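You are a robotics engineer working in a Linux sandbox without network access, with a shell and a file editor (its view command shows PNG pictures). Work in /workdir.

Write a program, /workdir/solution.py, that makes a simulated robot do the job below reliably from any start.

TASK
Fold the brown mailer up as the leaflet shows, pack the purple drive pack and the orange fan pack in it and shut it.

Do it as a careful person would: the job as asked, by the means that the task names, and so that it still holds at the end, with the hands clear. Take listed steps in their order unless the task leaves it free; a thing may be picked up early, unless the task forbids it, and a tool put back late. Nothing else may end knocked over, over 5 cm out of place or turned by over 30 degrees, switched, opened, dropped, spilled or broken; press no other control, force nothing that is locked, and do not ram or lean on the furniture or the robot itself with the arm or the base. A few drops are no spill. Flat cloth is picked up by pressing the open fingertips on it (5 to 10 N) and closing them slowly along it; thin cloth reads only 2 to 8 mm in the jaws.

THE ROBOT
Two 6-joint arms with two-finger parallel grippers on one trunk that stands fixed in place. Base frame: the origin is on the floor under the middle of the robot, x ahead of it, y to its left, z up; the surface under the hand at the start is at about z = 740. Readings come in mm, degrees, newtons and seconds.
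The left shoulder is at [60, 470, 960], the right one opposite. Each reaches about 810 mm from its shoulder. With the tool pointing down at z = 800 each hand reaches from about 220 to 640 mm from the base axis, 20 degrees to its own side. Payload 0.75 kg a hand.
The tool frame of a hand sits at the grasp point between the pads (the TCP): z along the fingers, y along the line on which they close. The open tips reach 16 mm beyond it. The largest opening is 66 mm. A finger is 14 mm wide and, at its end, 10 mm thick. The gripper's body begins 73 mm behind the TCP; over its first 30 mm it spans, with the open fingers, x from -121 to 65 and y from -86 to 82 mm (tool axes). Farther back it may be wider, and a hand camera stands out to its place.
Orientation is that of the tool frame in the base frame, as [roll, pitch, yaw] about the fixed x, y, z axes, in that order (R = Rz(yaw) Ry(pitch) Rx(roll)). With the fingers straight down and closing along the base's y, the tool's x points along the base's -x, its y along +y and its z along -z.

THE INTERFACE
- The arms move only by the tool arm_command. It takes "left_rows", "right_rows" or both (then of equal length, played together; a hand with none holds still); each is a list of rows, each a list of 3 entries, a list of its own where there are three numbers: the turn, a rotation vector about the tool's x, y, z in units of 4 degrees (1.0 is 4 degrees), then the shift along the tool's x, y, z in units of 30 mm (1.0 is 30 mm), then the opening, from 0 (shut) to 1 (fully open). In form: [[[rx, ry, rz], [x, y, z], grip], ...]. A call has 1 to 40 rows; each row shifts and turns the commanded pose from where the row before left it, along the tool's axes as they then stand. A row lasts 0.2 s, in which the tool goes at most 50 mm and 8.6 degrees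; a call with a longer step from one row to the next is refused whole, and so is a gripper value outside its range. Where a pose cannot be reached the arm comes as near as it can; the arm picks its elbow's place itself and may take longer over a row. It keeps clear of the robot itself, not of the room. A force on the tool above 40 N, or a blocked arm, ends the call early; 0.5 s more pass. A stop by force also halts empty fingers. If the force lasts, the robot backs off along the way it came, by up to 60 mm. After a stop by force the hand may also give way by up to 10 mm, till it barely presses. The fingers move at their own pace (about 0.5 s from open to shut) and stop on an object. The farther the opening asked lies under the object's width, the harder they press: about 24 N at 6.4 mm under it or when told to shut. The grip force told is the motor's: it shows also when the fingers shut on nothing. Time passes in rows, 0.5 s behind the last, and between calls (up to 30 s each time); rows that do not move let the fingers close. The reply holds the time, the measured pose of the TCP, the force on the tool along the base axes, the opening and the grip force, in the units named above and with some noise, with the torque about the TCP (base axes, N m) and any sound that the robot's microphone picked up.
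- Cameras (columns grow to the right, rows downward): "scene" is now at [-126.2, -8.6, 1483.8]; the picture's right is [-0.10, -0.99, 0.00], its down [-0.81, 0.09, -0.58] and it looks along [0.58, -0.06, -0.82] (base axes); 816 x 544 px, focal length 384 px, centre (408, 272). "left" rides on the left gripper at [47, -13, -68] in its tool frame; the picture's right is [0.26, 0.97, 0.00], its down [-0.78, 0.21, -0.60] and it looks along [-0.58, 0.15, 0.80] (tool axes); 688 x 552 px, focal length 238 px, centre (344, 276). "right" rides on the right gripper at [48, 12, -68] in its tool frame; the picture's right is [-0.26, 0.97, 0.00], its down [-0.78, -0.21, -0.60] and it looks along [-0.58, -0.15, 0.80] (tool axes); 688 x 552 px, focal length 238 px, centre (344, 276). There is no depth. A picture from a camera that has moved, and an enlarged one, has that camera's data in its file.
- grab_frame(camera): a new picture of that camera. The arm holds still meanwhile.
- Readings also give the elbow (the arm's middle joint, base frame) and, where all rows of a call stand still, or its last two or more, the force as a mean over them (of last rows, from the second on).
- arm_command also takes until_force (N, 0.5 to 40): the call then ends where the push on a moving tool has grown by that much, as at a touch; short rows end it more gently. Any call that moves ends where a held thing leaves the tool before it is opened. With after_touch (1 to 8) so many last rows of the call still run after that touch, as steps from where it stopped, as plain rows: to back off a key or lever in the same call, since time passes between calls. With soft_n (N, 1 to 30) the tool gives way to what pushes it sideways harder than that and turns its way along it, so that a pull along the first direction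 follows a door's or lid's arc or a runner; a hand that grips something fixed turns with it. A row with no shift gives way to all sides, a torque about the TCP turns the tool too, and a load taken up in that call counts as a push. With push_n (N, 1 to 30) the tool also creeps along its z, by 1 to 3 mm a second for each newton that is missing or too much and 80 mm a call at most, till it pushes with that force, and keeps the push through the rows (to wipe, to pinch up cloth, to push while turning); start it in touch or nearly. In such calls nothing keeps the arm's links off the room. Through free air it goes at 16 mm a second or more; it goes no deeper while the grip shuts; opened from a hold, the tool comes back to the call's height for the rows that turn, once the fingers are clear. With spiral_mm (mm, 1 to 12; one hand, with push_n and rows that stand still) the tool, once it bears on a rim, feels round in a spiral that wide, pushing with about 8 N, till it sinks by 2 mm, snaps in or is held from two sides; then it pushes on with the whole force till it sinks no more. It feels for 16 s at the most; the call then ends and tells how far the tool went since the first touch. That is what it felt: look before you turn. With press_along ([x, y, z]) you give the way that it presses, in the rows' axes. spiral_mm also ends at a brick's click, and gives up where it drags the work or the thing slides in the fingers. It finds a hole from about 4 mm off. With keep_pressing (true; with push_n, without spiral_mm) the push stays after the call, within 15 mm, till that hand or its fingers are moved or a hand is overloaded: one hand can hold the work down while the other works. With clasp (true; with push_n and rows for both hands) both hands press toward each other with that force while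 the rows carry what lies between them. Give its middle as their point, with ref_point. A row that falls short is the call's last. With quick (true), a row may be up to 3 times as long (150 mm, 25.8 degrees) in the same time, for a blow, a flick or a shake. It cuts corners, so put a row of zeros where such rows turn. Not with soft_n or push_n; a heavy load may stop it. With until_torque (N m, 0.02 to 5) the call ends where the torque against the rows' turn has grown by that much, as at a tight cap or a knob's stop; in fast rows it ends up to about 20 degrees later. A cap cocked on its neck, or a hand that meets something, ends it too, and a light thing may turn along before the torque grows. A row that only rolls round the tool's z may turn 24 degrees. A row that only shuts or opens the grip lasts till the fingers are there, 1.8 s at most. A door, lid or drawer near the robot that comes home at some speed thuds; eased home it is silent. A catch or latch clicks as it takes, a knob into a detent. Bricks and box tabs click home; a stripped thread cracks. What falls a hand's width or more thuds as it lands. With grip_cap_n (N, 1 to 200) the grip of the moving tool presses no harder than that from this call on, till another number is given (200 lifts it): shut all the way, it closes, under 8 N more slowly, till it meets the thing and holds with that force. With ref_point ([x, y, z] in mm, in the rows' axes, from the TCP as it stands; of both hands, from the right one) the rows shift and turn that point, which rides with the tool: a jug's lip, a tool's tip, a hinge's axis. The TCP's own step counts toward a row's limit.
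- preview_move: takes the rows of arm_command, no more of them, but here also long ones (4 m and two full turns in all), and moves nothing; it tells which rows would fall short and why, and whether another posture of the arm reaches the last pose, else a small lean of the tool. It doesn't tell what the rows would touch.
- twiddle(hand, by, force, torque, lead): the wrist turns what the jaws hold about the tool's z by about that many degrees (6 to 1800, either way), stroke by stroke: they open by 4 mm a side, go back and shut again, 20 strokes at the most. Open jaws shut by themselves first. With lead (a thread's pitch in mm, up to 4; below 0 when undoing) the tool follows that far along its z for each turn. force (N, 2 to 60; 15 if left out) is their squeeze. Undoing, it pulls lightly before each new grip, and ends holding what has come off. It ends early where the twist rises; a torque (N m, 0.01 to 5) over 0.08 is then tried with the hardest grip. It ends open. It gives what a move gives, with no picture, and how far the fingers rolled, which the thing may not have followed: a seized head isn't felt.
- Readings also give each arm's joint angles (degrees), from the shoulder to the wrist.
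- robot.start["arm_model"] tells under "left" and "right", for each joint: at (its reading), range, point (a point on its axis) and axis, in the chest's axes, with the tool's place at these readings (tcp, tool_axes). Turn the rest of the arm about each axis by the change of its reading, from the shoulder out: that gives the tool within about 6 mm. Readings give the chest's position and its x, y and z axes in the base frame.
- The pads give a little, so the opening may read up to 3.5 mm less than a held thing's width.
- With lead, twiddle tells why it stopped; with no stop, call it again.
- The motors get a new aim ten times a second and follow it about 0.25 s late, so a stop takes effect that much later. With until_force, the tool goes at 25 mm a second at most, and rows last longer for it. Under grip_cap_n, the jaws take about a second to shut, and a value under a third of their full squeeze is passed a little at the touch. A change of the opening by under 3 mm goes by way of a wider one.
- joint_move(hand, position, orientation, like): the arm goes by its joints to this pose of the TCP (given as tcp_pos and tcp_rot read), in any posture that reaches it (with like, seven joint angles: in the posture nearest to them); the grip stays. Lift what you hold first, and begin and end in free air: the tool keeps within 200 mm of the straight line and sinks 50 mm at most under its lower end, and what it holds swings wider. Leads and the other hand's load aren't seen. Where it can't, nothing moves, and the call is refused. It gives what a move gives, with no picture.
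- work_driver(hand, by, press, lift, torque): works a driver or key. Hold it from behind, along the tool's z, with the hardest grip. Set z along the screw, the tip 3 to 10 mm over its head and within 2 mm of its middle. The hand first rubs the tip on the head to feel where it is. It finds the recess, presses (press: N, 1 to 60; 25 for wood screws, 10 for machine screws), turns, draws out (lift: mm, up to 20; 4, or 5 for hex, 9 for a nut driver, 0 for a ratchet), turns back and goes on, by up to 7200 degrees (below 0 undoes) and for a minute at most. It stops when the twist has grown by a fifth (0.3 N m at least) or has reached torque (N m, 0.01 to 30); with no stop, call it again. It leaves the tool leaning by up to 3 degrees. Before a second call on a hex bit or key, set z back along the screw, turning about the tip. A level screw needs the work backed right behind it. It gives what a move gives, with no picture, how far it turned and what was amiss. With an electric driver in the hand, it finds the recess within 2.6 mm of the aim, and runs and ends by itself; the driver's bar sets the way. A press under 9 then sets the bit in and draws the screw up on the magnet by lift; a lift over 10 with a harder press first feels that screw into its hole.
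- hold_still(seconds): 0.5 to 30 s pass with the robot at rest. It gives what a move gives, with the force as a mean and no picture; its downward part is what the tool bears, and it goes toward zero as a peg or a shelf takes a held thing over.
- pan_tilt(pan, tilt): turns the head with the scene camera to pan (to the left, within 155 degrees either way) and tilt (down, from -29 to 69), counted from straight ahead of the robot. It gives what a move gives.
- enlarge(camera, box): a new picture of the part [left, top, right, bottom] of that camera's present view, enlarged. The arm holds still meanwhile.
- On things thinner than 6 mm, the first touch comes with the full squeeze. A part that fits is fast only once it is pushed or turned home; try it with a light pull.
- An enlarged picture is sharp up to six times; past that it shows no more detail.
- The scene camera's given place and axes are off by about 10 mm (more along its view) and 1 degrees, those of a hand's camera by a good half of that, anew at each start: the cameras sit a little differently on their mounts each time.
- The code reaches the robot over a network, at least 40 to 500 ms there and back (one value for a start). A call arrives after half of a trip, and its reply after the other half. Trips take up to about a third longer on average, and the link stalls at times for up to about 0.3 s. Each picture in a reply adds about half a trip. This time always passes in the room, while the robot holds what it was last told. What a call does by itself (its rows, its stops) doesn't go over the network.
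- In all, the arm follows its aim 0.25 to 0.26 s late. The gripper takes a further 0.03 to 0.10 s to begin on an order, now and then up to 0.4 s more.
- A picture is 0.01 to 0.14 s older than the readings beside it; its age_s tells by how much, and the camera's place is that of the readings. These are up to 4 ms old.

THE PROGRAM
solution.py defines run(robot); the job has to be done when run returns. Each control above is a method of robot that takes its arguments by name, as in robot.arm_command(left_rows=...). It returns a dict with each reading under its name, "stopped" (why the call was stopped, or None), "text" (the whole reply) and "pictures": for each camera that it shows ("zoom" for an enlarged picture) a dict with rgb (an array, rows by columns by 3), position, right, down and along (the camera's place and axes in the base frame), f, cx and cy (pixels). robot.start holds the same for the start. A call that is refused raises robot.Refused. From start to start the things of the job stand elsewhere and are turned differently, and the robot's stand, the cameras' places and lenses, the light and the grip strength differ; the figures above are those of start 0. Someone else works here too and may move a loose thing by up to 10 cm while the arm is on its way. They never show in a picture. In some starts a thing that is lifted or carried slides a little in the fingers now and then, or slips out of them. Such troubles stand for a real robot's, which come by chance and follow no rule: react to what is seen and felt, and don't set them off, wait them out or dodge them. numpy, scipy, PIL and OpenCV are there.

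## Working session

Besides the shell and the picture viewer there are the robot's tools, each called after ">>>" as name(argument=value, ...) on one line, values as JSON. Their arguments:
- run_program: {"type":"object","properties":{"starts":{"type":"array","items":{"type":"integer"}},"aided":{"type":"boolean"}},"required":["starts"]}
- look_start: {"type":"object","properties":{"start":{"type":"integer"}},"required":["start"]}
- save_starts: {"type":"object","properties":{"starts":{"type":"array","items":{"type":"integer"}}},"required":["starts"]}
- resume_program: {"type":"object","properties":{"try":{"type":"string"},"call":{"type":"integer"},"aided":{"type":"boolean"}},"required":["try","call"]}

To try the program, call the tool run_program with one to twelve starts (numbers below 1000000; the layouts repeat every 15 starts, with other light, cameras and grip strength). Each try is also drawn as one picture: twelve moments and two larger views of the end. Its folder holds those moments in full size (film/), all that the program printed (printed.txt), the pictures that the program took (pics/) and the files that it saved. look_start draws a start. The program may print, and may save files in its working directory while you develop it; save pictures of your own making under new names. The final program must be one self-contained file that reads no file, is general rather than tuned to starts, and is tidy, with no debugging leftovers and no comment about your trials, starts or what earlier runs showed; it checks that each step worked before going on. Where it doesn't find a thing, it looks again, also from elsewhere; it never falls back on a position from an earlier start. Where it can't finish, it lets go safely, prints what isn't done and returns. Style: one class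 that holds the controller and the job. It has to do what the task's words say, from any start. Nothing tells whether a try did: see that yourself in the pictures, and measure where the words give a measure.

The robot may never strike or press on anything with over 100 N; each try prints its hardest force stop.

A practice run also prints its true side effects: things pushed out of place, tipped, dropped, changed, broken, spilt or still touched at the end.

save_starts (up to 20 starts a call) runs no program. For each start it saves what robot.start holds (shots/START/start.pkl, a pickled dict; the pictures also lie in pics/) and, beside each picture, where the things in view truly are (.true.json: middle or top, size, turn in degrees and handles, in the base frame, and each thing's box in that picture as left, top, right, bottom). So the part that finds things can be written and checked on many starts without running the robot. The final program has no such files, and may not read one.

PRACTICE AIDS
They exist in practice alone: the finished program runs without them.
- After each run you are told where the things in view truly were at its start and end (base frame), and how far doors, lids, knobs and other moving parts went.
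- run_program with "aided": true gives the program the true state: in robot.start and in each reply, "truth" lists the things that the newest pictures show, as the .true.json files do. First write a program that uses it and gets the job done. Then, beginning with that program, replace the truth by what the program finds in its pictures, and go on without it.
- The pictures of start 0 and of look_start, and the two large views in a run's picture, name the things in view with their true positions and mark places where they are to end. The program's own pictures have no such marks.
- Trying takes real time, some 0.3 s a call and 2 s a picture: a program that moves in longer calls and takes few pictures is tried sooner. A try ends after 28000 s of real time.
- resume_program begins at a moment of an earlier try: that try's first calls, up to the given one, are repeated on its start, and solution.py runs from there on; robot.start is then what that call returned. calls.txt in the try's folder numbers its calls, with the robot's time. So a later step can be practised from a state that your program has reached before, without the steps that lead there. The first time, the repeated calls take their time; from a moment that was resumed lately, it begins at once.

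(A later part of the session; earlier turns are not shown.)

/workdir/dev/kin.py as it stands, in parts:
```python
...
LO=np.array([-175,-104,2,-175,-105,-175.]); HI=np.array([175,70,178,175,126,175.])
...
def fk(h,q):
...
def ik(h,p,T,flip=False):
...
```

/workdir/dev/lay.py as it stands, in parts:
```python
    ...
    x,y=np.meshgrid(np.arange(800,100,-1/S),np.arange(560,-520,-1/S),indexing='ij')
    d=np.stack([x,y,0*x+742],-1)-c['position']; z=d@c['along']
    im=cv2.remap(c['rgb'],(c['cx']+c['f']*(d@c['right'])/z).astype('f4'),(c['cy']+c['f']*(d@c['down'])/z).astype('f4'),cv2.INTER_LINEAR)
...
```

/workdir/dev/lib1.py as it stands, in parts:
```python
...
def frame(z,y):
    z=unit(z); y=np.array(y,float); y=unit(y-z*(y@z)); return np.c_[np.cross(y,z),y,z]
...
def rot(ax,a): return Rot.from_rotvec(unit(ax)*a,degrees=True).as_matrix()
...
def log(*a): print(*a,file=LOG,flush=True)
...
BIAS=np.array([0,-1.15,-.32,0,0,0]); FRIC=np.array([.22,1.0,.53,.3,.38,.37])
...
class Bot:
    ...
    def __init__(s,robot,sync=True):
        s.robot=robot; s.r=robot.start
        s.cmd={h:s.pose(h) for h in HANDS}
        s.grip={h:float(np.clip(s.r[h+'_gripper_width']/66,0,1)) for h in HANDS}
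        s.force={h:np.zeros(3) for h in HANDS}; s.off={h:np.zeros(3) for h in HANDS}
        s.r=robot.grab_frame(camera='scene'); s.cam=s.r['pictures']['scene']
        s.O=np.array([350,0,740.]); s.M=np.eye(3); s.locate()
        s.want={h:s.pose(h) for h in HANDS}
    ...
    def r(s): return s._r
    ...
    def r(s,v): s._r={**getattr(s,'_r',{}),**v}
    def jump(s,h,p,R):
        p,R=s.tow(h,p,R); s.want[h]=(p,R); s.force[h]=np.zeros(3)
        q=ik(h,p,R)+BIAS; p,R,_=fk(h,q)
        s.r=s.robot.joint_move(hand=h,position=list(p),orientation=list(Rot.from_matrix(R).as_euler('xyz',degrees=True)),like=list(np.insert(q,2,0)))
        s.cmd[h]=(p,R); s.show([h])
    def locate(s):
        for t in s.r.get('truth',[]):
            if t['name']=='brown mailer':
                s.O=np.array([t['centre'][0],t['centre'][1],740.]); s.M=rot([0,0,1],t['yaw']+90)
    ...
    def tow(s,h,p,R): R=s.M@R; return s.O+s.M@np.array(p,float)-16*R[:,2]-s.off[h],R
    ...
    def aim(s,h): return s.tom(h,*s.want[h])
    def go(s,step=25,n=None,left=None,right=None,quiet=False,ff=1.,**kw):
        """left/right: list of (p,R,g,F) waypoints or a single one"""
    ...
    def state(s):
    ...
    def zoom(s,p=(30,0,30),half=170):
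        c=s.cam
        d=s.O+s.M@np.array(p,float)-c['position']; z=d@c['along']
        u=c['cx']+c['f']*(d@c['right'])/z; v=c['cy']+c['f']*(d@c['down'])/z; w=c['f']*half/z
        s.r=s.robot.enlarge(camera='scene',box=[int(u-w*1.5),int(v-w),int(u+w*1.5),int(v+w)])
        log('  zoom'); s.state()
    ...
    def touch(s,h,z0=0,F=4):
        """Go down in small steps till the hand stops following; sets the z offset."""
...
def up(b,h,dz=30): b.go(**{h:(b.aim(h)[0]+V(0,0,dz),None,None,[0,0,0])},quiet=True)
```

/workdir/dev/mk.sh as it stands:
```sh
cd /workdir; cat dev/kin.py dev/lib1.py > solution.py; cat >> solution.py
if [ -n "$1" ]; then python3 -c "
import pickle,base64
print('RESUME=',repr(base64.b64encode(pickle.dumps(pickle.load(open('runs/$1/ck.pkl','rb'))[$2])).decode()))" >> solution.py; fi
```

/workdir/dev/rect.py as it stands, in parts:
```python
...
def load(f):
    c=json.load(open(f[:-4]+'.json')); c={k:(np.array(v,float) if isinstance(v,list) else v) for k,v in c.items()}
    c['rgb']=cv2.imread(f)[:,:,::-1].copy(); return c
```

View /tmp/m.png

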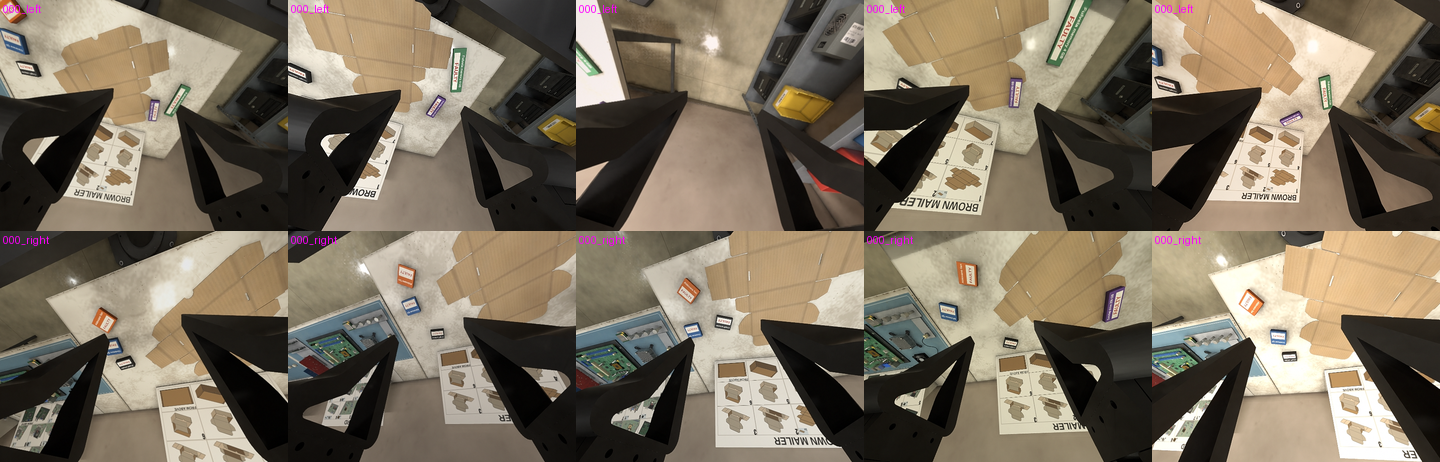

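```bash
mkdir -p /workdir/src; cd /workdir
cat > src/a_head.py <<'E'
"""Fold a roll-end mailer from its flat blank, pack two packs in it and shut it.

Places are in the mailer's frame unless said otherwise: the origin lies on the table under the middle of its
floor, u points to the lid, v to the left and z up. A hand's place is that of its fingertips. Units: mm, degrees, N.
"""
import cv2
import numpy as np
from scipy.spatial.transform import Rotation

HANDS = ('left', 'right')
SIDE = {'left': 1, 'right': -1}
OTHER = {'left': 'right', 'right': 'left'}
TABLE = 740.0
TIP = 16.0
JAWS = 66.0
U, V, Z = np.eye(3)

# Joints from the shoulder out: limits, and how far the motors' aim must lead for weight, friction and each N m.
LOW = np.array([-174, -103, 3, -174, -104, -174.0])
HIGH = np.array([174, 69, 177, 174, 125, 174.0])
SAG = np.array([0, -1.15, -0.32, 0, 0, 0])
FRICTION = np.array([0.22, 1.0, 0.53, 0.3, 0.38, 0.37])
GIVE = np.array([0.2, 0.28, 0.23, 1.1, 0.5, 1.1])

# Where each unknown lies in the estimator's state.
POSE, FOLDS, HEAD = slice(0, 3), slice(3, 18), slice(18, 24)
OFFSET = {'left': slice(24, 30), 'right': slice(30, 36)}
PLAY = {'left': slice(36, 42), 'right': slice(42, 48)}
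MOUNT = {'left': slice(48, 54), 'right': slice(54, 60)}


def vec(*values):
    return np.array(values, float)


def sin(a):
    return np.sin(np.radians(a))


def cos(a):
    return np.cos(np.radians(a))


def turn(axis, angle=None):
    """Rotation about an axis, or by a rotation vector."""
    return Rotation.from_rotvec(np.multiply(axis, 1.0 if angle is None else angle), degrees=True).as_matrix()


def rotvec(rotation):
    return Rotation.from_matrix(rotation).as_rotvec(degrees=True)


def down(azimuth, tilt, roll=0):
    """Fingers down, their tips swung toward the azimuth; at roll 0 they close level, with the camera below."""
    return turn(Z, azimuth) @ turn(V, 180 - tilt) @ turn(Z, roll)


def blank():
    """The panels as they lie flat: parent, the way that each points, and its outline from hinge end to hinge end."""
    def both(half):
        return half + [(u, -v) for u, v in half[::-1]]

    panels = {
        'floor': (None, U, both([(-48.5, 95.7), (48.5, 95.7)])),
        'front': ('floor', -U, both([(-48.5, 93.5), (-104.3, 93.5), (-104.3, 11), (-96.5, 7.8), (-93.3, 0.1)])),
        'back': ('floor', U, both([(48.5, 93.5), (104.4, 93.5)])),
        'lid': ('back', U, both([(104.4, 87.5), (199.1, 87.5)])),
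        'tuck': ('lid', U, both([(199.1, 83), (229, 83), (237.3, 81.4), (244.2, 76.8), (248.7, 69.8), (250.3, 61.5)]))}
    ear = [(50.3, 93.5), (50.3, 133.8), (54, 137.3), (86, 137.3), (101, 112.2), (102.8, 93.5)]
    for hand, s in SIDE.items():
        for name, parent, outline in (
                ('front ear', 'front', [(-u, v) for u, v in ear]),
                ('back ear', 'back', ear),
                ('outer', 'floor', [(-49.1, 95.7), (-49.1, 151.7), (49.1, 151.7), (49.1, 95.7)]),
                ('top', hand + ' outer', [(-46.2, 151.7), (-46, 156.4), (46, 156.4), (46.2, 151.7)]),
                ('inner', hand + ' top', [(-46, 156.4), (-43.1, 210.4), (-10, 210.4), (-8.5, 212.3), (8.5, 212.3),
                                          (10, 210.4), (43.1, 210.4), (46, 156.4)]),
                ('wing', 'lid', [(106, 87.5), (109, 98.5), (116, 110), (127, 121.3), (146, 134.4), (177.5, 134.4),
                                 (194, 87.5)])):
            panels[f'{hand} {name}'] = (parent, s * V, [(u, s * v) for u, v in outline])
    return panels


class Failed(Exception):
    """A step that did not work."""


class MailerJob:
E
cat > src/b_kin.py <<'E'

    # ---------------------------------------------------------------- arm geometry

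    @staticmethod
    def forward(hand, q):
        """TCP, tool axes, and a point and an axis of each joint, in the base frame."""
        s = SIDE[hand]
        p, R, points, axes = vec(60, 470 * s, 960), np.eye(3), [], []
        for axis, angle, link in ((-s * Z, q[0], (0, 0, 0)), (V, q[1], (59.55, 0, 300)), (V, q[2] - 90, (300, 0, 0)),
                                  (-s * U, q[3], (0, 0, 0)), (V, q[4], (0, 0, 0)), (-s * U, q[5], (199.8, 0, 0))):
            points.append(p)
            axes.append(R @ axis)
            R = R @ turn(axis, angle)
            p = p + R @ link
        return p, np.c_[-R[:, 2], R[:, 1], R[:, 0]], np.array(points), np.array(axes)

    @staticmethod
    def inverse(hand, p, R):
        """Joint angles for a pose of the TCP, or None beyond the reach."""
        s = SIDE[hand]
        w = p - 199.8 * R[:, 2] - (60, 470 * s, 960)
        d, upper, fore = np.linalg.norm(w), np.hypot(59.55, 300), 300
        if d >= upper + fore:
            return None
        waist, rise, a, b = np.degrees([np.arctan2(w[1], w[0]), np.arcsin(w[2] / d),
                                        np.arccos((upper ** 2 + d * d - fore ** 2) / (2 * upper * d)),
                                        np.arccos((fore ** 2 + d * d - upper ** 2) / (2 * fore * d))])
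        shoulder = 90 - rise - a - np.degrees(np.arctan2(59.55, 300))
        wrist = (turn(Z, waist) @ turn(V, b - rise)).T @ np.c_[R[:, 2], R[:, 1], -R[:, 0]]
        e = Rotation.from_matrix(wrist).as_euler('XYX', degrees=True)
        return vec(-s * waist, shoulder, b - rise + 90 - shoulder, -s * e[0], e[1], -s * e[2])

    def read_pose(self, hand):
        return vec(*self.reading[hand + '_tcp_pos']), Rotation.from_euler('xyz', self.reading[hand + '_tcp_rot'], degrees=True).as_matrix()

    def joints(self, hand):
        return self.inverse(hand, *self.read_pose(hand))
E
cat > src/c_model.py <<'E'

    # ---------------------------------------------------------------- the mailer's model

    def build_model(self):
        """Hinges, convex outlines, and points along all edges and creases."""
        self.panels = blank()
        self.names = list(self.panels)
        self.hinges, self.hulls, rows = [], [], []
        self.carries = np.eye(len(self.names), dtype=bool)
        outlines = [np.float32(panel[2]) for panel in self.panels.values()]
        for k, (parent, way, _) in enumerate(self.panels.values()):
            line = outlines[k]
            self.hinges.append((vec(*line[0], 1), np.cross(way, Z)))
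            if parent:
                self.carries[:, k] |= self.carries[:, self.names.index(parent)]
            hull = cv2.convexHull(line)[:, 0].astype(float)
            along = np.roll(hull, -1, 0) - hull
            normals = np.c_[along[:, 1], -along[:, 0]] / np.linalg.norm(along, axis=1)[:, None]
            self.hulls.append((normals, (normals * hull).sum(1)))
            sense = np.sign(cv2.contourArea(line, oriented=True))
            for i, (a, b) in enumerate(zip(line, np.roll(line, -1, 0))):
                length = np.linalg.norm(b - a)
                tangent = sense * (b - a) / length
                n = int(length / 4)
                for point in a + np.outer((np.arange(n) + 0.5) / max(n, 1), b - a):
                    crease = i == len(line) - 1
                    shared = any(cv2.pointPolygonTest(o, point.tolist(), True) > -0.3
                                 for j, o in enumerate(outlines) if j != k)
                    if parent and (crease or not shared):
                        rows.append((k, crease, *point, 1, *tangent, 0))
        rows = np.array(rows, float)
        self.owner, self.crease = rows[:, 0].astype(int), rows[:, 1] > 0
        self.flat, self.tangents = rows[:, 2:5], rows[:, 5:8]

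    def index(self, name):
        return 2 + self.names.index(name)

    def angle(self, name):
        return self.x[self.index(name)]

    def placed(self, x):
        """Rotation and shift that take each panel from the flat blank to the base frame."""
        Rs, ts = [turn(Z, x[2])], [vec(x[0], x[1], TABLE)]
        for k in range(1, len(self.names)):
            j = self.names.index(self.panels[self.names[k]][0])
            point, axis = self.hinges[k]
            R = turn(axis, x[2 + k])
            Rs.append(Rs[j] @ R)
            ts.append(ts[j] + Rs[j] @ (point - R @ point))
        return np.array(Rs), np.array(ts)

    def hits(self, Rs, ts, eye, points):
        """For each ray from the eye and each panel: how far beyond the ray's point it is met, or inf."""
        result = np.full((len(points), len(Rs)), np.inf)
        reach = np.linalg.norm(points - eye, axis=1)
        for k, (normals, limits) in enumerate(self.hulls):
            origin, rays = Rs[k].T @ (eye - ts[k]), (points - eye) @ Rs[k]
            share = (1 - origin[2]) / (rays[:, 2] + 1e-12)
            inside = ((origin[:2] + share[:, None] * rays[:, :2]) @ normals.T <= limits + 0.7).all(1) & (share > 0)
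            result[inside, k] = ((share - 1) * reach)[inside]
        return result
E
cat > src/d_vision.py <<'E'

    # ---------------------------------------------------------------- seeing

    def start_estimate(self):
        """The mailer's pose and folds, and the errors of cameras and joints, are estimated together."""
        self.x, spread = np.zeros(60), np.zeros(60)
        spread[HEAD] = 8, 8, 14, 1, 1, 1
        self.mounts = {}
        for hand in HANDS:
            spread[OFFSET[hand]] = 1, 1, 1, 2, 2, 2
            spread[MOUNT[hand]] = 4, 4, 7, 0.6, 0.6, 0.6
            p, R = self.read_pose(hand)
            eye, axes = self.given_camera(self.reading['pictures'][hand])
            self.mounts[hand] = R.T @ (eye - p), R.T @ axes
        self.P = np.diag(spread ** 2)

    def doubt(self, where, spread, value=None):
        """Widen the estimate of some unknowns; with a value, start them afresh."""
        i = np.atleast_1d(np.arange(len(self.x))[where])
        if value is not None:
            self.x[i] = value
            self.P[i, :] = self.P[:, i] = 0
        self.P[i, i] += np.square(spread)

    @staticmethod
    def given_camera(picture):
        axes = np.c_[picture['right'], picture['down'], picture['along']]
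        return vec(*picture['position']), Rotation.from_matrix(axes).as_matrix()

    def camera(self, view, x):
        """The camera's true place and axes, and the twist by which each unknown moves it."""
        spin, shift = np.zeros((len(x), 3)), np.zeros((len(x), 3))
        name = view['camera']
        if name == 'scene':
            own, (eye, axes) = HEAD, self.given_camera(view)
        else:
            own = MOUNT[name]
            p, R, points, joints = self.forward(name, view['joints'] + x[OFFSET[name]] + x[PLAY[name]])
            eye, axes = p + R @ self.mounts[name][0], R @ self.mounts[name][1]
            spin[OFFSET[name]] = spin[PLAY[name]] = np.radians(joints)
            shift[OFFSET[name]] = shift[PLAY[name]] = np.cross(points, np.radians(joints))
        eye = eye + axes @ x[own][:3]
        spin[own][3:] = np.radians(axes.T)
        shift[own] = np.r_[axes.T, np.cross(eye, np.radians(axes.T))]
        return eye, axes @ turn(x[own][3:]), spin, shift

    @staticmethod
    def project(view, eye, axes, points):
        local = (points - eye) @ axes
        depth = np.maximum(local[..., 2], 1)
        return view['f'] * local[..., :2] / depth[..., None] + (view['cx'] - 0.5, view['cy'] - 0.5), depth

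    @staticmethod
    def sample(image, pixels):
        return cv2.remap(image, np.float32(pixels), None, cv2.INTER_LINEAR, borderMode=cv2.BORDER_CONSTANT)

    def prepare(self, picture, camera):
        """Adds a picture's brownness, log brightness and freedom from the robot's dark parts."""
        view = dict(picture, camera=camera, joints=self.joints(camera) if camera in HANDS else None)
        rgb = cv2.GaussianBlur(np.float32(picture['rgb']), (0, 0), 0.8) + 8
        brown, light = np.log(rgb[..., 0] / rgb[..., 2]), np.log(rgb.mean(2))
        dark = np.uint8(light < np.percentile(light, 95) - 1.15)
        dark = cv2.dilate(cv2.morphologyEx(dark, cv2.MORPH_OPEN, np.ones((7, 7))), np.ones((5, 5)))
        view['layers'] = np.dstack([brown, light, 1 - np.float32(dark)])
        return view

    def edges(self, view, x):
        """The model's edge points that the camera should see, and how they move in the picture with the unknowns."""
        Rs, ts = self.placed(x)
        eye, axes, spin, shift = self.camera(view, x)
        R = Rs[self.owner]
        points = np.einsum('nij,nj->ni', R, self.flat) + ts[self.owner]
        rays = (points - eye) / np.linalg.norm(points - eye, axis=1)[:, None]
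        facing = (R[:, :, 2] * rays).sum(1)
        points = points - R[:, :, 2] * np.clip(facing / 0.15, -1, 1)[:, None]
        tangents = np.einsum('nij,nj->ni', R, self.tangents)
        across = np.cross(tangents, rays)
        slant = np.linalg.norm(across, axis=1)
        across *= (np.sign((across * np.cross(tangents, R[:, :, 2])).sum(1)) / (slant + 1e-9))[:, None]
        pixels, depth = self.project(view, eye, axes, points)
        height, width = view['rgb'].shape[:2]
        keep = (depth > 25) & (slant > 0.3) & (np.abs(pixels - (width / 2, height / 2)) < (width / 2 - 4, height / 2 - 4)).all(1)
        keep &= ~self.crease | (np.abs(x[2 + self.owner]) > 30)
        keep = np.flatnonzero(keep)
        keep = keep[self.hits(Rs, ts, eye, points[keep]).min(1) > -4]
        points, pixels, depth, across, owner = points[keep], pixels[keep], depth[keep], across[keep], self.owner[keep]
        behind = self.hits(Rs, ts, eye, points + 3 * across).min(1)
        along = self.project(view, eye, axes, points + tangents[keep])[0] - pixels
        along /= np.linalg.norm(along, axis=1)[:, None]
        normals = along[:, ::-1] * (1, -1)
        normals *= np.sign((normals * (self.project(view, eye, axes, points + across)[0] - pixels)).sum(1))[:, None]
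        centred = (pixels - (view['cx'] - 0.5, view['cy'] - 0.5)) / view['f']
        slope = np.c_[normals, -(normals * centred).sum(1)] @ axes.T * (view['f'] / depth)[:, None]
        spin, shift = -spin, -shift
        shift[:2] = U, V
        pivots = np.array([ts[0]] + [Rs[k] @ self.hinges[k][0] + ts[k] for k in range(1, len(Rs))])
        spin[2:18] = np.radians([Z] + [Rs[k] @ self.hinges[k][1] for k in range(1, len(Rs))])
        shift[2:18] = np.cross(pivots, spin[2:18])
        jacobian = slope @ shift.T + np.cross(points, slope) @ spin.T
        jacobian[:, 2:18] *= self.carries[:, owner].T
        slit = (np.abs(behind) < 5) & (np.abs(x[2 + owner]) < 10) & ~self.crease[keep]
        return dict(pixels=pixels, normals=normals, along=along, jacobian=jacobian, owner=owner, keep=keep,
                    outline=np.isinf(behind), scale=view['f'] / depth, weight=slant[keep] * ~slit)

    def strengths(self, view, edges, reach):
        """How much the picture looks like each edge, pixel by pixel across it, and where it can be seen."""
        steps = np.arange(-reach - 4, reach + 5)
        lines = edges['pixels'][:, None] + steps[:, None] * edges['normals'][:, None]
        profile = np.mean([self.sample(view['layers'], lines + k * edges['along'][:, None]) for k in (-2, 0, 2)], 0)

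        def at(*offsets):
            return np.mean([profile[:, 4 + k:4 + k + 2 * reach + 1] for k in offsets], 0)

        inner, outer = at(-3, -2, -1), at(1, 2, 3)
        step = inner - outer
        free = at(-4, -2, 0, 2, 4)[..., 2] > 0.98
        outline = np.clip(step[..., 0] / 0.26, 0, 1.3) * (step[..., 0] < 0.65)
        line = np.minimum(at(-4, -3)[..., 1], at(3, 4)[..., 1]) - at(-1, 0, 1)[..., 1]
        inside = np.tanh(np.maximum(np.abs(step[..., 1]), 1.5 * line) / 0.2) * 0.9
        return np.where(edges['outline'][:, None], outline, inside) * free, free

    def support(self, view, x, slack=1.5):
        """For each panel, how much of its edge the picture bears out, and how much of it is in view."""
        edges = self.edges(view, x)
        if len(edges['owner']) < 2:
            return np.zeros((2, len(self.names)))
        strength, free = self.strengths(view, edges, 8)
        near = np.exp(-0.5 * (np.arange(-8, 9) / (1 + slack * edges['scale'][:, None])) ** 2)
        seen = edges['weight'] * free[:, 8] * np.where(edges['outline'], 1, 0.6)
        found = np.minimum(strength * near, 1).max(1)
        return np.array([np.bincount(edges['owner'], w, len(self.names)) for w in (found * seen, seen)])

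    def fit(self, view, commit=True):
        """Updates the estimate from one picture; returns the share of the edges in view that were found."""
        x, P = self.x.copy(), self.P
        edges = self.edges(view, x)
        if len(edges['owner']) < 15:
            return 0.0
        x += self.search(view, edges)
        for slack in (3.0, 2.0, 1.4, 1.0, 1.0):
            edges = self.edges(view, x)
            if len(edges['owner']) < 15:
                return 0.0
            strength, free = self.strengths(view, edges, 12)
            width = 0.8 + slack * edges['scale']
            steps = np.arange(-12, 13)
            vote = strength ** 4 * np.exp(-0.5 * (steps / width[:, None]) ** 2)
            vote *= np.abs(steps - steps[vote.argmax(1)][:, None]) <= 2
            sure = vote.max(1) / (vote.max(1) + 0.08) * edges['weight']
            peak = strength ** 4 * (vote > 0)
            miss = (peak * steps).sum(1) / (peak.sum(1) + 1e-9)
            weight = sure / (1 + np.where(edges['outline'], 1.0, 2.5) * edges['scale']) ** 2
            H = edges['jacobian']
            gain = np.linalg.solve(np.eye(len(x)) + P @ (H.T * weight) @ H, P)
            x = self.x + gain @ (H.T * weight) @ (miss + H @ (x - self.x))
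        found, seen = self.support(view, x).sum(1)
        self.debug = edges, miss, sure, free
        share = found / (seen + 4)
        if commit and share > 0.4:
            self.x, self.P = x, (gain + gain.T) / 2
        return share

    def search(self, view, edges):
        """A coarse step of the unknowns that lays the edges on the picture's, by sampling the likely ones."""
        values, vectors = np.linalg.eigh(self.P)
        root = vectors * np.sqrt(np.maximum(values, 0))
        modes, sizes, back = np.linalg.svd(edges['jacobian'] @ root, full_matrices=False)
        n = max(1, min(10, int((sizes > 0.7 * np.sqrt(len(modes))).sum())))
        moves = modes[:, :n] * sizes[:n]
        reach = int(np.clip(3 * np.linalg.norm(moves, axis=1).max(), 8, 90))
        strength, free = self.strengths(view, edges, reach)
        strength = np.float32(np.where(free, np.minimum(strength, 1), 0.25))
        weight = edges['weight'] * np.where(edges['outline'], 1, 0.5)
        mean, spread, rows = np.zeros(n), 1.3 * np.eye(n), np.arange(len(moves))
        for blur in np.geomspace(max(reach / 10, 2), 1.5, 7):
            size = 2 * int(blur) + 1
            soft = cv2.GaussianBlur(cv2.dilate(strength, np.ones((1, size))), (2 * size + 1, 1), blur / 2)
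            tries = np.vstack([mean, mean + self.random.standard_normal((700, n)) @ spread])
            cells = np.clip(np.rint(tries @ moves.T).astype(int) + reach, 0, 2 * reach)
            order = np.argsort(1.5 * (tries ** 2).sum(1) - soft[rows, cells] @ weight)
            best = tries[order[:30]]
            mean = best[:10].mean(0)
            spread = 1.2 * np.linalg.cholesky(np.cov(best.T).reshape(n, n) + 1e-4 * np.eye(n)).T
        return root @ back[:n].T @ mean
E
cat > dev/collect.py <<'E'
def job(b):
    D=[]
    def rec(cam,r,tag=''):
        pic=list(r['pictures'].values())[0]; b.r=r
        D.append(dict(cam=cam,pic={k:v for k,v in pic.items()},r={k:v for k,v in b.r.items() if k not in('pictures','text','arm_model')},tag=tag,cmd=dict(b.cmd))); pickle.dump(D,open('data.pkl','wb'))
    pickle.dump({k:v for k,v in b.robot.start.items()},open('start.pkl','wb'))
    def wj(h,p,R):
        p=np.array(p,float); q=ik(h,p,R)+BIAS; p,R,_=fk(h,q)
        b.r=b.robot.joint_move(hand=h,position=list(p),orientation=list(Rot.from_matrix(R).as_euler('xyz',degrees=True)),like=list(np.insert(q,2,0)))
        b.cmd[h]=(p,R); b.want[h]=(p,R)
    wj('left',[330,560,1020],down(0,0)); wj('right',[330,-560,1020],down(0,0))
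    rec('scene',b.robot.grab_frame(camera='scene')); b.cam=b.r['pictures']['scene']; b.locate()
    b.zoom((70,0,0),200); rec('scene',b.r)
    rng=np.random.default_rng(1)
    for h,s in(('left',1),('right',-1)):
        see=lambda tag='':rec(h,b.robot.grab_frame(camera=h),tag)
        b.jump(h,[60,40*s,100],down(0,0)); b.go(**{h:(None,None,1)},n=3); see('open'); b.go(**{h:(None,None,0)},n=4); see('shut'); b.go(**{h:(None,None,.8)},n=3)
        n=0
        while n<14:
            p=V(rng.uniform(-20,130),s*rng.uniform(-20,160),rng.uniform(60,140)); R=rot([*rng.normal(size=2),0],rng.uniform(0,35))@down(s*rng.uniform(-150,60),0)
            q=ik(h,*b.tow(h,p,R))
            if q is None or (q<LO+15).any() or (q>HI-15).any() or q[2]<25: continue
            n+=1
            try: b.go(**{h:(p,R)},step=40,quiet=True)
            except Stop as e: log(e); b.jump(h,p,R)
            see('free')
        b.jump(h,[70,150*s,100],down(-90*s,0,-90*s)); b.go(**{h:(V(70,155*s,30),None,0)}); see('low')
        for d in((5,0,0),(-10,0,0),(5,5,0),(0,-10,0)): b.go(**{h:(b.aim(h)[0]+d,)},quiet=True); see('step')
        b.go(**{h:(V(70,155*s,12),)}); b.touch(h,0,4); see('touch4')
        for F in((0,0,-12),(5,0,-12),(-5,0,-12),(0,5,-12),(0,-5,-12)): b.go(**{h:(None,None,None,F)},ff=0); see(f'F{F}')
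        up(b,h,80); b.off[h][:]=0
        wj(h,[330,560*s,1020],down(0,0))
E
bash dev/mk.sh < dev/collect.py
```

```text
(no output)
```

>>> run_program(starts=[8,3,2], aided=true)

```text
start 8: the program ran to its end; ended at 182 s after 138 calls; force stops 0; side effects: none; picture: runs/021_start8/film.png
truly, at the start (base frame, mm): brown mailer middle [330.0, -57.0, 741.0], turned -92.0 degrees; purple drive pack middle [498.0, 160.0, 748.0], turned 42.0 degrees; brown mailer inside top [334.0, -57.0, 742.0], turned -92.0 degrees; orange fan pack middle [293.0, -331.0, 748.0], turned 34.0 degrees; black adapter pack middle [422.0, -272.0, 748.0], turned -108.0 degrees; brown mailer right back ear middle [401.0, -174.0, 741.0], turned to 0.0 degrees (shut 90.0, open 0.0); brown mailer right inner wall middle [324.0, -241.0, 741.0], turned to -0.0 degrees (shut 90.0, open 0.0); brown mailer right wall top middle [325.0, -211.0, 741.0], turned to -0.0 degrees (shut 90.0, open 0.0); brown mailer right lid wing middle [479.0, -171.0, 741.0], turned to 0.0 degrees (shut 90.0, open 0.0); brown mailer right outer wall middle [326.0, -181.0, 741.0], turned to -0.0 degrees (shut 90.0, open 0.0); brown mailer left wall top middle [336.0, 97.0, 741.0], turned to -0.0 degrees (shut 90.0, open 0.0); blue processor pack middle [379.0, -420.0, 748.0], turned -99.0 degrees; brown mailer left inner wall middle [337.0, 127.0, 741.0], turned to -0.0 degrees (shut 90.0, open 0.0); brown mailer left outer wall middle [335.0, 67.0, 741.0], turned to -0.0 degrees (shut 90.0, open 0.0); brown mailer left back ear middle [409.0, 54.0, 741.0], turned to 0.0 degrees (shut 90.0, open 0.0); brown mailer left front ear middle [260.0, 60.0, 741.0], turned to -0.0 degrees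 (shut 90.0, open 0.0)
truly, at the end (base frame, mm): brown mailer middle [330.0, -57.0, 741.0], turned -92.0 degrees; purple drive pack middle [554.0, 225.0, 748.0], turned 42.0 degrees; brown mailer inside top [334.0, -57.0, 742.0], turned -92.0 degrees; orange fan pack middle [293.0, -331.0, 748.0], turned 34.0 degrees; thumb nut middle [386.0, -563.0, 766.0], turned -90.0 degrees; thumb nut middle [386.0, -599.0, 766.0], turned -90.0 degrees; thumb nut middle [386.0, -527.0, 766.0], turned -90.0 degrees; thumb nut middle [386.0, -635.0, 766.0], turned -90.0 degrees; new processor middle [386.0, -692.0, 758.0], turned -87.0 degrees; white fan plug middle [478.0, -540.0, 758.0], turned -90.0 degrees; blue processor pack middle [379.0, -420.0, 748.0], turned -99.0 degrees; finned heatsink middle [486.0, -655.0, 758.0], turned -94.0 degrees; fan lead middle [546.0, -565.0, 759.0]; small black fan middle [596.0, -665.0, 747.0], turned -90.0 degrees; black adapter pack middle [422.0, -272.0, 748.0], turned -108.0 degrees; green memory pack middle [352.0, 250.0, 748.0], turned 5.0 degrees
truly, parts that move: brown mailer right back ear turns from 90 (shut) to 0 (open) degrees: 0 at the start, 0 to 0 on the way, 0 at the end; brown mailer right inner wall turns from 90 (shut) to 0 (open) degrees: -0 at the start, -0 to -0 on the way, -0 at the end; brown mailer right wall top turns from 90 (shut) to 0 (open) degrees: -0 at the start, -0 to -0 on the way, -0 at the end; brown mailer right lid wing turns from 90 (shut) to 0 (open) degrees: 0 at the start, 0 to 0 on the way, 0 at the end; brown mailer right outer wall turns from 90 (shut) to 0 (open) degrees: -0 at the start, -0 to -0 on the way, -0 at the end; brown mailer left wall top turns from 90 (shut) to 0 (open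) degrees: -0 at the start, -0 to -0 on the way, -0 at the end; brown mailer left inner wall turns from 90 (shut) to 0 (open) degrees: -0 at the start, -0 to -0 on the way, -0 at the end; brown mailer left outer wall turns from 90 (shut) to 0 (open) degrees: -0 at the start, -0 to -0 on the way, -0 at the end

start 3: the program crashed; ended at 4 s after 5 calls; force stops 0; side effects: none; picture: runs/021_start3/film.png
truly, at the start (base frame, mm): brown mailer middle [366.0, -50.0, 741.0], turned -93.0 degrees; purple drive pack middle [660.0, 277.0, 748.0], turned 158.0 degrees; brown mailer inside top [370.0, -50.0, 742.0], turned -93.0 degrees; orange fan pack middle [354.0, -324.0, 748.0], turned 33.0 degrees; brown mailer right inner wall middle [355.0, -234.0, 741.0], turned to -0.0 degrees (shut 90.0, open 0.0); brown mailer right wall top middle [357.0, -204.0, 741.0], turned to -0.0 degrees (shut 90.0, open 0.0); black adapter pack middle [475.0, -244.0, 748.0], turned -115.0 degrees; brown mailer right outer wall middle [359.0, -174.0, 741.0], turned to -0.0 degrees (shut 90.0, open 0.0); brown mailer right back ear middle [434.0, -169.0, 741.0], turned to 0.0 degrees (shut 90.0, open 0.0); brown mailer right front ear middle [285.0, -160.0, 741.0], turned to -0.0 degrees (shut 90.0, open 0.0); brown mailer right lid wing middle [512.0, -167.0, 741.0], turned to 0.0 degrees (shut 90.0, open 0.0); blue processor pack middle [479.0, -361.0, 748.0], turned -91.0 degrees; brown mailer back wall middle [442.0, -55.0, 741.0], turned to -0.0 degrees (shut 90.0, open 0.0); brown mailer lid middle [518.0, -59.0, 741.0], turned to -0.0 degrees (shut 90.0, open 0.0); brown mailer front wall middle [290.0, -46.0, 741.0], turned to 0.0 degrees (shut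 90.0, open 0.0); thumb nut middle [436.0, -477.0, 766.0], turned -90.0 degrees
truly, at the end (base frame, mm): brown mailer middle [366.0, -50.0, 741.0], turned -93.0 degrees; purple drive pack middle [660.0, 277.0, 748.0], turned 158.0 degrees; brown mailer inside top [370.0, -50.0, 742.0], turned -93.0 degrees; orange fan pack middle [354.0, -324.0, 748.0], turned 33.0 degrees; thumb nut middle [436.0, -549.0, 766.0], turned -90.0 degrees; thumb nut middle [436.0, -585.0, 766.0], turned -90.0 degrees; thumb nut middle [436.0, -513.0, 766.0], turned -90.0 degrees; thumb nut middle [436.0, -477.0, 766.0], turned -90.0 degrees; new processor middle [436.0, -642.0, 758.0], turned -87.0 degrees; white fan plug middle [528.0, -490.0, 758.0], turned -90.0 degrees; finned heatsink middle [536.0, -605.0, 758.0], turned -94.0 degrees; blue processor pack middle [479.0, -361.0, 748.0], turned -91.0 degrees; fan lead middle [596.0, -515.0, 759.0]; green memory pack middle [430.0, 268.0, 748.0], turned 29.0 degrees; small black fan middle [646.0, -615.0, 747.0], turned -90.0 degrees; brown mailer right inner wall middle [355.0, -234.0, 741.0], turned to -0.0 degrees (shut 90.0, open 0.0)
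truly, parts that move: brown mailer right inner wall turns from 90 (shut) to 0 (open) degrees: -0 at the start, -0 to -0 on the way, -0 at the end; brown mailer right wall top turns from 90 (shut) to 0 (open) degrees: -0 at the start, -0 to -0 on the way, -0 at the end; brown mailer right outer wall turns from 90 (shut) to 0 (open) degrees: -0 at the start, -0 to -0 on the way, -0 at the end; brown mailer right back ear turns from 90 (shut) to 0 (open) degrees: 0 at the start, 0 to 0 on the way, 0 at the end; brown mailer right front ear turns from 90 (shut) to 0 (open) degrees: -0 at the start, -0 to -0 on the way, -0 at the end; brown mailer right lid wing turns from 90 (shut) to 0 (open) degrees: 0 at the start, 0 to 0 on the way, 0 at the end; brown mailer back wall turns from 90 (shut) to 0 (open) degrees: -0 at the start, -0 to -0 on the way, -0 at the end; brown mailer lid turns from 90 (shut) to 0 (open) degrees: -0 at the start, -0 to -0 on the way, -0 at the end
Traceback (most recent call last):
  File "solution.py", line 185, in run
    try: job(b)
         ~~~^^^
  File "solution.py", line 222, in job
    b.jump(h,[60,40*s,100],down(0,0)); b.go(**{h:(None,None,1)},n=3); see('open'); b.go(**{h:(None,None,0)},n=4); see('shut'); b.go(**{h:(None,None,.8)},n=3)
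    ~~~~~~^^^^^^^^^^^^^^^^^^^^^^^^^^^
  File "solution.py", line 77, in jump
    q=ik(h,p,R)+BIAS; p,R,_=fk(h,q)
      ~~~~~~~~~^~~~~
TypeError: unsupported operand type(s) for +: 'NoneType' and 'float'

start 2: the program crashed; ended at 114 s after 72 calls; force stops 0; side effects: none; picture: runs/021_start2/film.png
truly, at the start (base frame, mm): brown mailer middle [334.0, 105.0, 741.0], turned -100.0 degrees; purple drive pack middle [562.0, 411.0, 748.0], turned -141.0 degrees; brown mailer inside top [338.0, 105.0, 742.0], turned -100.0 degrees; orange fan pack middle [324.0, -240.0, 748.0], turned 175.0 degrees; green memory pack middle [363.0, 379.0, 748.0], turned 15.0 degrees; brown mailer left inner wall middle [366.0, 286.0, 741.0], turned to -0.0 degrees (shut 90.0, open 0.0); brown mailer right back ear middle [388.0, -20.0, 741.0], turned to 0.0 degrees (shut 90.0, open 0.0); brown mailer right outer wall middle [313.0, -17.0, 741.0], turned to -0.0 degrees (shut 90.0, open 0.0); brown mailer right wall top middle [307.0, -47.0, 741.0], turned to -0.0 degrees (shut 90.0, open 0.0); brown mailer right inner wall middle [302.0, -76.0, 741.0], turned to -0.0 degrees (shut 90.0, open 0.0); brown mailer left wall top middle [361.0, 257.0, 741.0], turned to -0.0 degrees (shut 90.0, open 0.0); brown mailer right lid wing middle [466.0, -28.0, 741.0], turned to 0.0 degrees (shut 90.0, open 0.0); brown mailer right front ear middle [241.0, 6.0, 741.0], turned to -0.0 degrees (shut 90.0, open 0.0); brown mailer left outer wall middle [356.0, 227.0, 741.0], turned to -0.0 degrees (shut 90.0, open 0.0); brown mailer back wall middle [410.0, 92.0, 741.0], turned to -0.0 degrees (shut 90.0, open 0.0); brown mailer left back ear middle [428.0, 205.0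, 741.0], turned to 0.0 degrees (shut 90.0, open 0.0)
truly, at the end (base frame, mm): brown mailer middle [334.0, 105.0, 741.0], turned -100.0 degrees; purple drive pack middle [562.0, 411.0, 748.0], turned -141.0 degrees; brown mailer inside top [338.0, 105.0, 742.0], turned -100.0 degrees; orange fan pack middle [324.0, -240.0, 748.0], turned 175.0 degrees; new processor middle [386.0, -492.0, 758.0], turned -87.0 degrees; thumb nut middle [386.0, -435.0, 766.0], turned -90.0 degrees; thumb nut middle [386.0, -399.0, 766.0], turned -90.0 degrees; thumb nut middle [386.0, -363.0, 766.0], turned -90.0 degrees; green memory pack middle [363.0, 379.0, 748.0], turned 15.0 degrees; finned heatsink middle [486.0, -455.0, 758.0], turned -94.0 degrees; thumb nut middle [386.0, -327.0, 766.0], turned -90.0 degrees; white fan plug middle [478.0, -340.0, 758.0], turned -90.0 degrees; brown mailer left inner wall middle [366.0, 286.0, 741.0], turned to -0.0 degrees (shut 90.0, open 0.0); fan lead middle [546.0, -364.0, 759.0]; small black fan middle [596.0, -465.0, 747.0], turned -90.0 degrees; brown mailer left wall top middle [361.0, 257.0, 741.0], turned to -0.0 degrees (shut 90.0, open 0.0)
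truly, parts that move: brown mailer left inner wall turns from 90 (shut) to 0 (open) degrees: -0 at the start, -0 to -0 on the way, -0 at the end; brown mailer right back ear turns from 90 (shut) to 0 (open) degrees: 0 at the start, 0 to 0 on the way, 0 at the end; brown mailer right outer wall turns from 90 (shut) to 0 (open) degrees: -0 at the start, -0 to -0 on the way, -0 at the end; brown mailer right wall top turns from 90 (shut) to 0 (open) degrees: -0 at the start, -0 to -0 on the way, -0 at the end; brown mailer right inner wall turns from 90 (shut) to 0 (open) degrees: -0 at the start, -0 to -0 on the way, -0 at the end; brown mailer left wall top turns from 90 (shut) to 0 (open) degrees: -0 at the start, -0 to -0 on the way, -0 at the end; brown mailer right lid wing turns from 90 (shut) to 0 (open) degrees: 0 at the start, 0 to 0 on the way, 0 at the end; brown mailer right front ear turns from 90 (shut) to 0 (open) degrees: -0 at the start, -0 to -0 on the way, -0 at the end
Traceback (most recent call last):
  File "solution.py", line 185, in run
    try: job(b)
         ~~~^^^
  File "solution.py", line 222, in job
    b.jump(h,[60,40*s,100],down(0,0)); b.go(**{h:(None,None,1)},n=3); see('open'); b.go(**{h:(None,None,0)},n=4); see('shut'); b.go(**{h:(None,None,.8)},n=3)
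    ~~~~~~^^^^^^^^^^^^^^^^^^^^^^^^^^^
  File "solution.py", line 77, in jump
    q=ik(h,p,R)+BIAS; p,R,_=fk(h,q)
      ~~~~~~~~~^~~~~
TypeError: unsupported operand type(s) for +: 'NoneType' and 'float'
```

```bash
cd /workdir; cat > dev/off.py <<'E'
import sys,glob,pickle,time,numpy as np,cv2
np.set_printoptions(precision=1,suppress=True,linewidth=200)
src=''.join(open(f).read() for f in sorted(glob.glob('/workdir/src/*.py')))
open('/tmp/job_src.py','w').write(src); exec(compile(src,'/tmp/job_src.py','exec'))
def new(start):
    j=MailerJob.__new__(MailerJob); j.reading=dict(start); j.random=np.random.default_rng(0); j.build_model(); j.start_estimate(); return j
def draw(j,view,x=None,x0=None,txt=''):
    im=np.ascontiguousarray(view['rgb']).copy(); im[view['layers'][...,2]<.5,2]=90
    if x0 is not None:
        for p in j.edges(view,x0)['pixels']: cv2.circle(im,tuple(np.rint(p).astype(int)),1,(0,0,255),-1)
    e=j.edges(view,j.x if x is None else x)
    if len(e['pixels'])>1:
        s,f=j.strengths(view,e,8)
        for p,o,k,w in zip(e['pixels'],e['outline'],s[:,6:11].max(1),e['weight']):
            if w>0: cv2.circle(im,tuple(np.rint(p).astype(int)),2 if k>.5 else 1,((0,200,0) if o else (0,220,255)) if k>.5 else (255,0,0),-1)
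    cv2.putText(im,txt,(5,im.shape[0]-10),0,.8,(255,255,0),2); return im
def sheet(ims,cols=3,sc=.6,f='/tmp/m.png'):
    w=int(816*sc); h=int(552*sc); W=np.zeros((h*((len(ims)+cols-1)//cols),w*cols,3),'u1')
    for i,im in enumerate(ims):
        im=cv2.resize(im,None,fx=sc,fy=sc,interpolation=cv2.INTER_AREA)[:h,:w]; W[i//cols*h:i//cols*h+im.shape[0],i%cols*w:i%cols*w+im.shape[1]]=im
    cv2.imwrite(f,W[:,:,::-1])
E
cat > /tmp/t1.py <<'E'
exec(open('/workdir/dev/off.py').read())
R='/workdir/runs/021_start8/'
D=pickle.load(open(R+'data.pkl','rb')); j=new(pickle.load(open(R+'start.pkl','rb')))
j.doubt(POSE,(.3,.3,.3),(330,-57,-2))
ims=[]
for i,d in enumerate(D):
    j.reading=d['r']; v=j.prepare(d['pic'],d['cam']); h=d['cam']
    if h!='scene': j.doubt(PLAY[h],(.5,.5,.5,1.2,1.2,1.2),0)
    x0=j.x.copy(); t=time.time(); s=j.fit(v); t=time.time()-t
    e,miss,sure,free=j.debug
    if h=='scene': print(i,h,f'{s:.2f} {t:.2f}s',j.x[HEAD],'rms',np.sqrt((sure*(miss/e['scale'])**2).sum()/sure.sum()).round(2))
    else:
        q=v['joints']; dq=j.x[OFFSET[h]]+j.x[PLAY[h]]; p0,R0=j.forward(h,q)[:2]; p1,R1=j.forward(h,q+dq)[:2]
        print(i,h[0],d['tag'][:12],f'{s:.2f} n{sure.sum():.0f}','rms',np.sqrt((sure*(miss/e['scale'])**2).sum()/sure.sum()).round(2),'dq',dq,'tip',p1+16*R1[:,2]-p0-16*R0[:,2],'q',q.round().astype(int))
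    if i in(1,2,3,6,9,12,18,24,40): ims.append(draw(j,v,None,x0,str(i)))
print(j.x[48:]); sheet(ims)
E
python3 /tmp/t1.py
```

```text
Traceback (most recent call last):
  File "/tmp/t1.py", line 9, in <module>
    x0=j.x.copy(); t=time.time(); s=j.fit(v); t=time.time()-t
                                    ~~~~~^^^
  File "/tmp/job_src.py", line 322, in fit
    edges = self.edges(view, x)
  File "/tmp/job_src.py", line 283, in edges
    spin[2:18] = np.radians([Z] + [Rs[k] @ self.hinges[k][1] for k in range(1, len(Rs))])
    ~~~~^^^^^^
ValueError: could not broadcast input array from shape (17,3) into shape (16,3)
```

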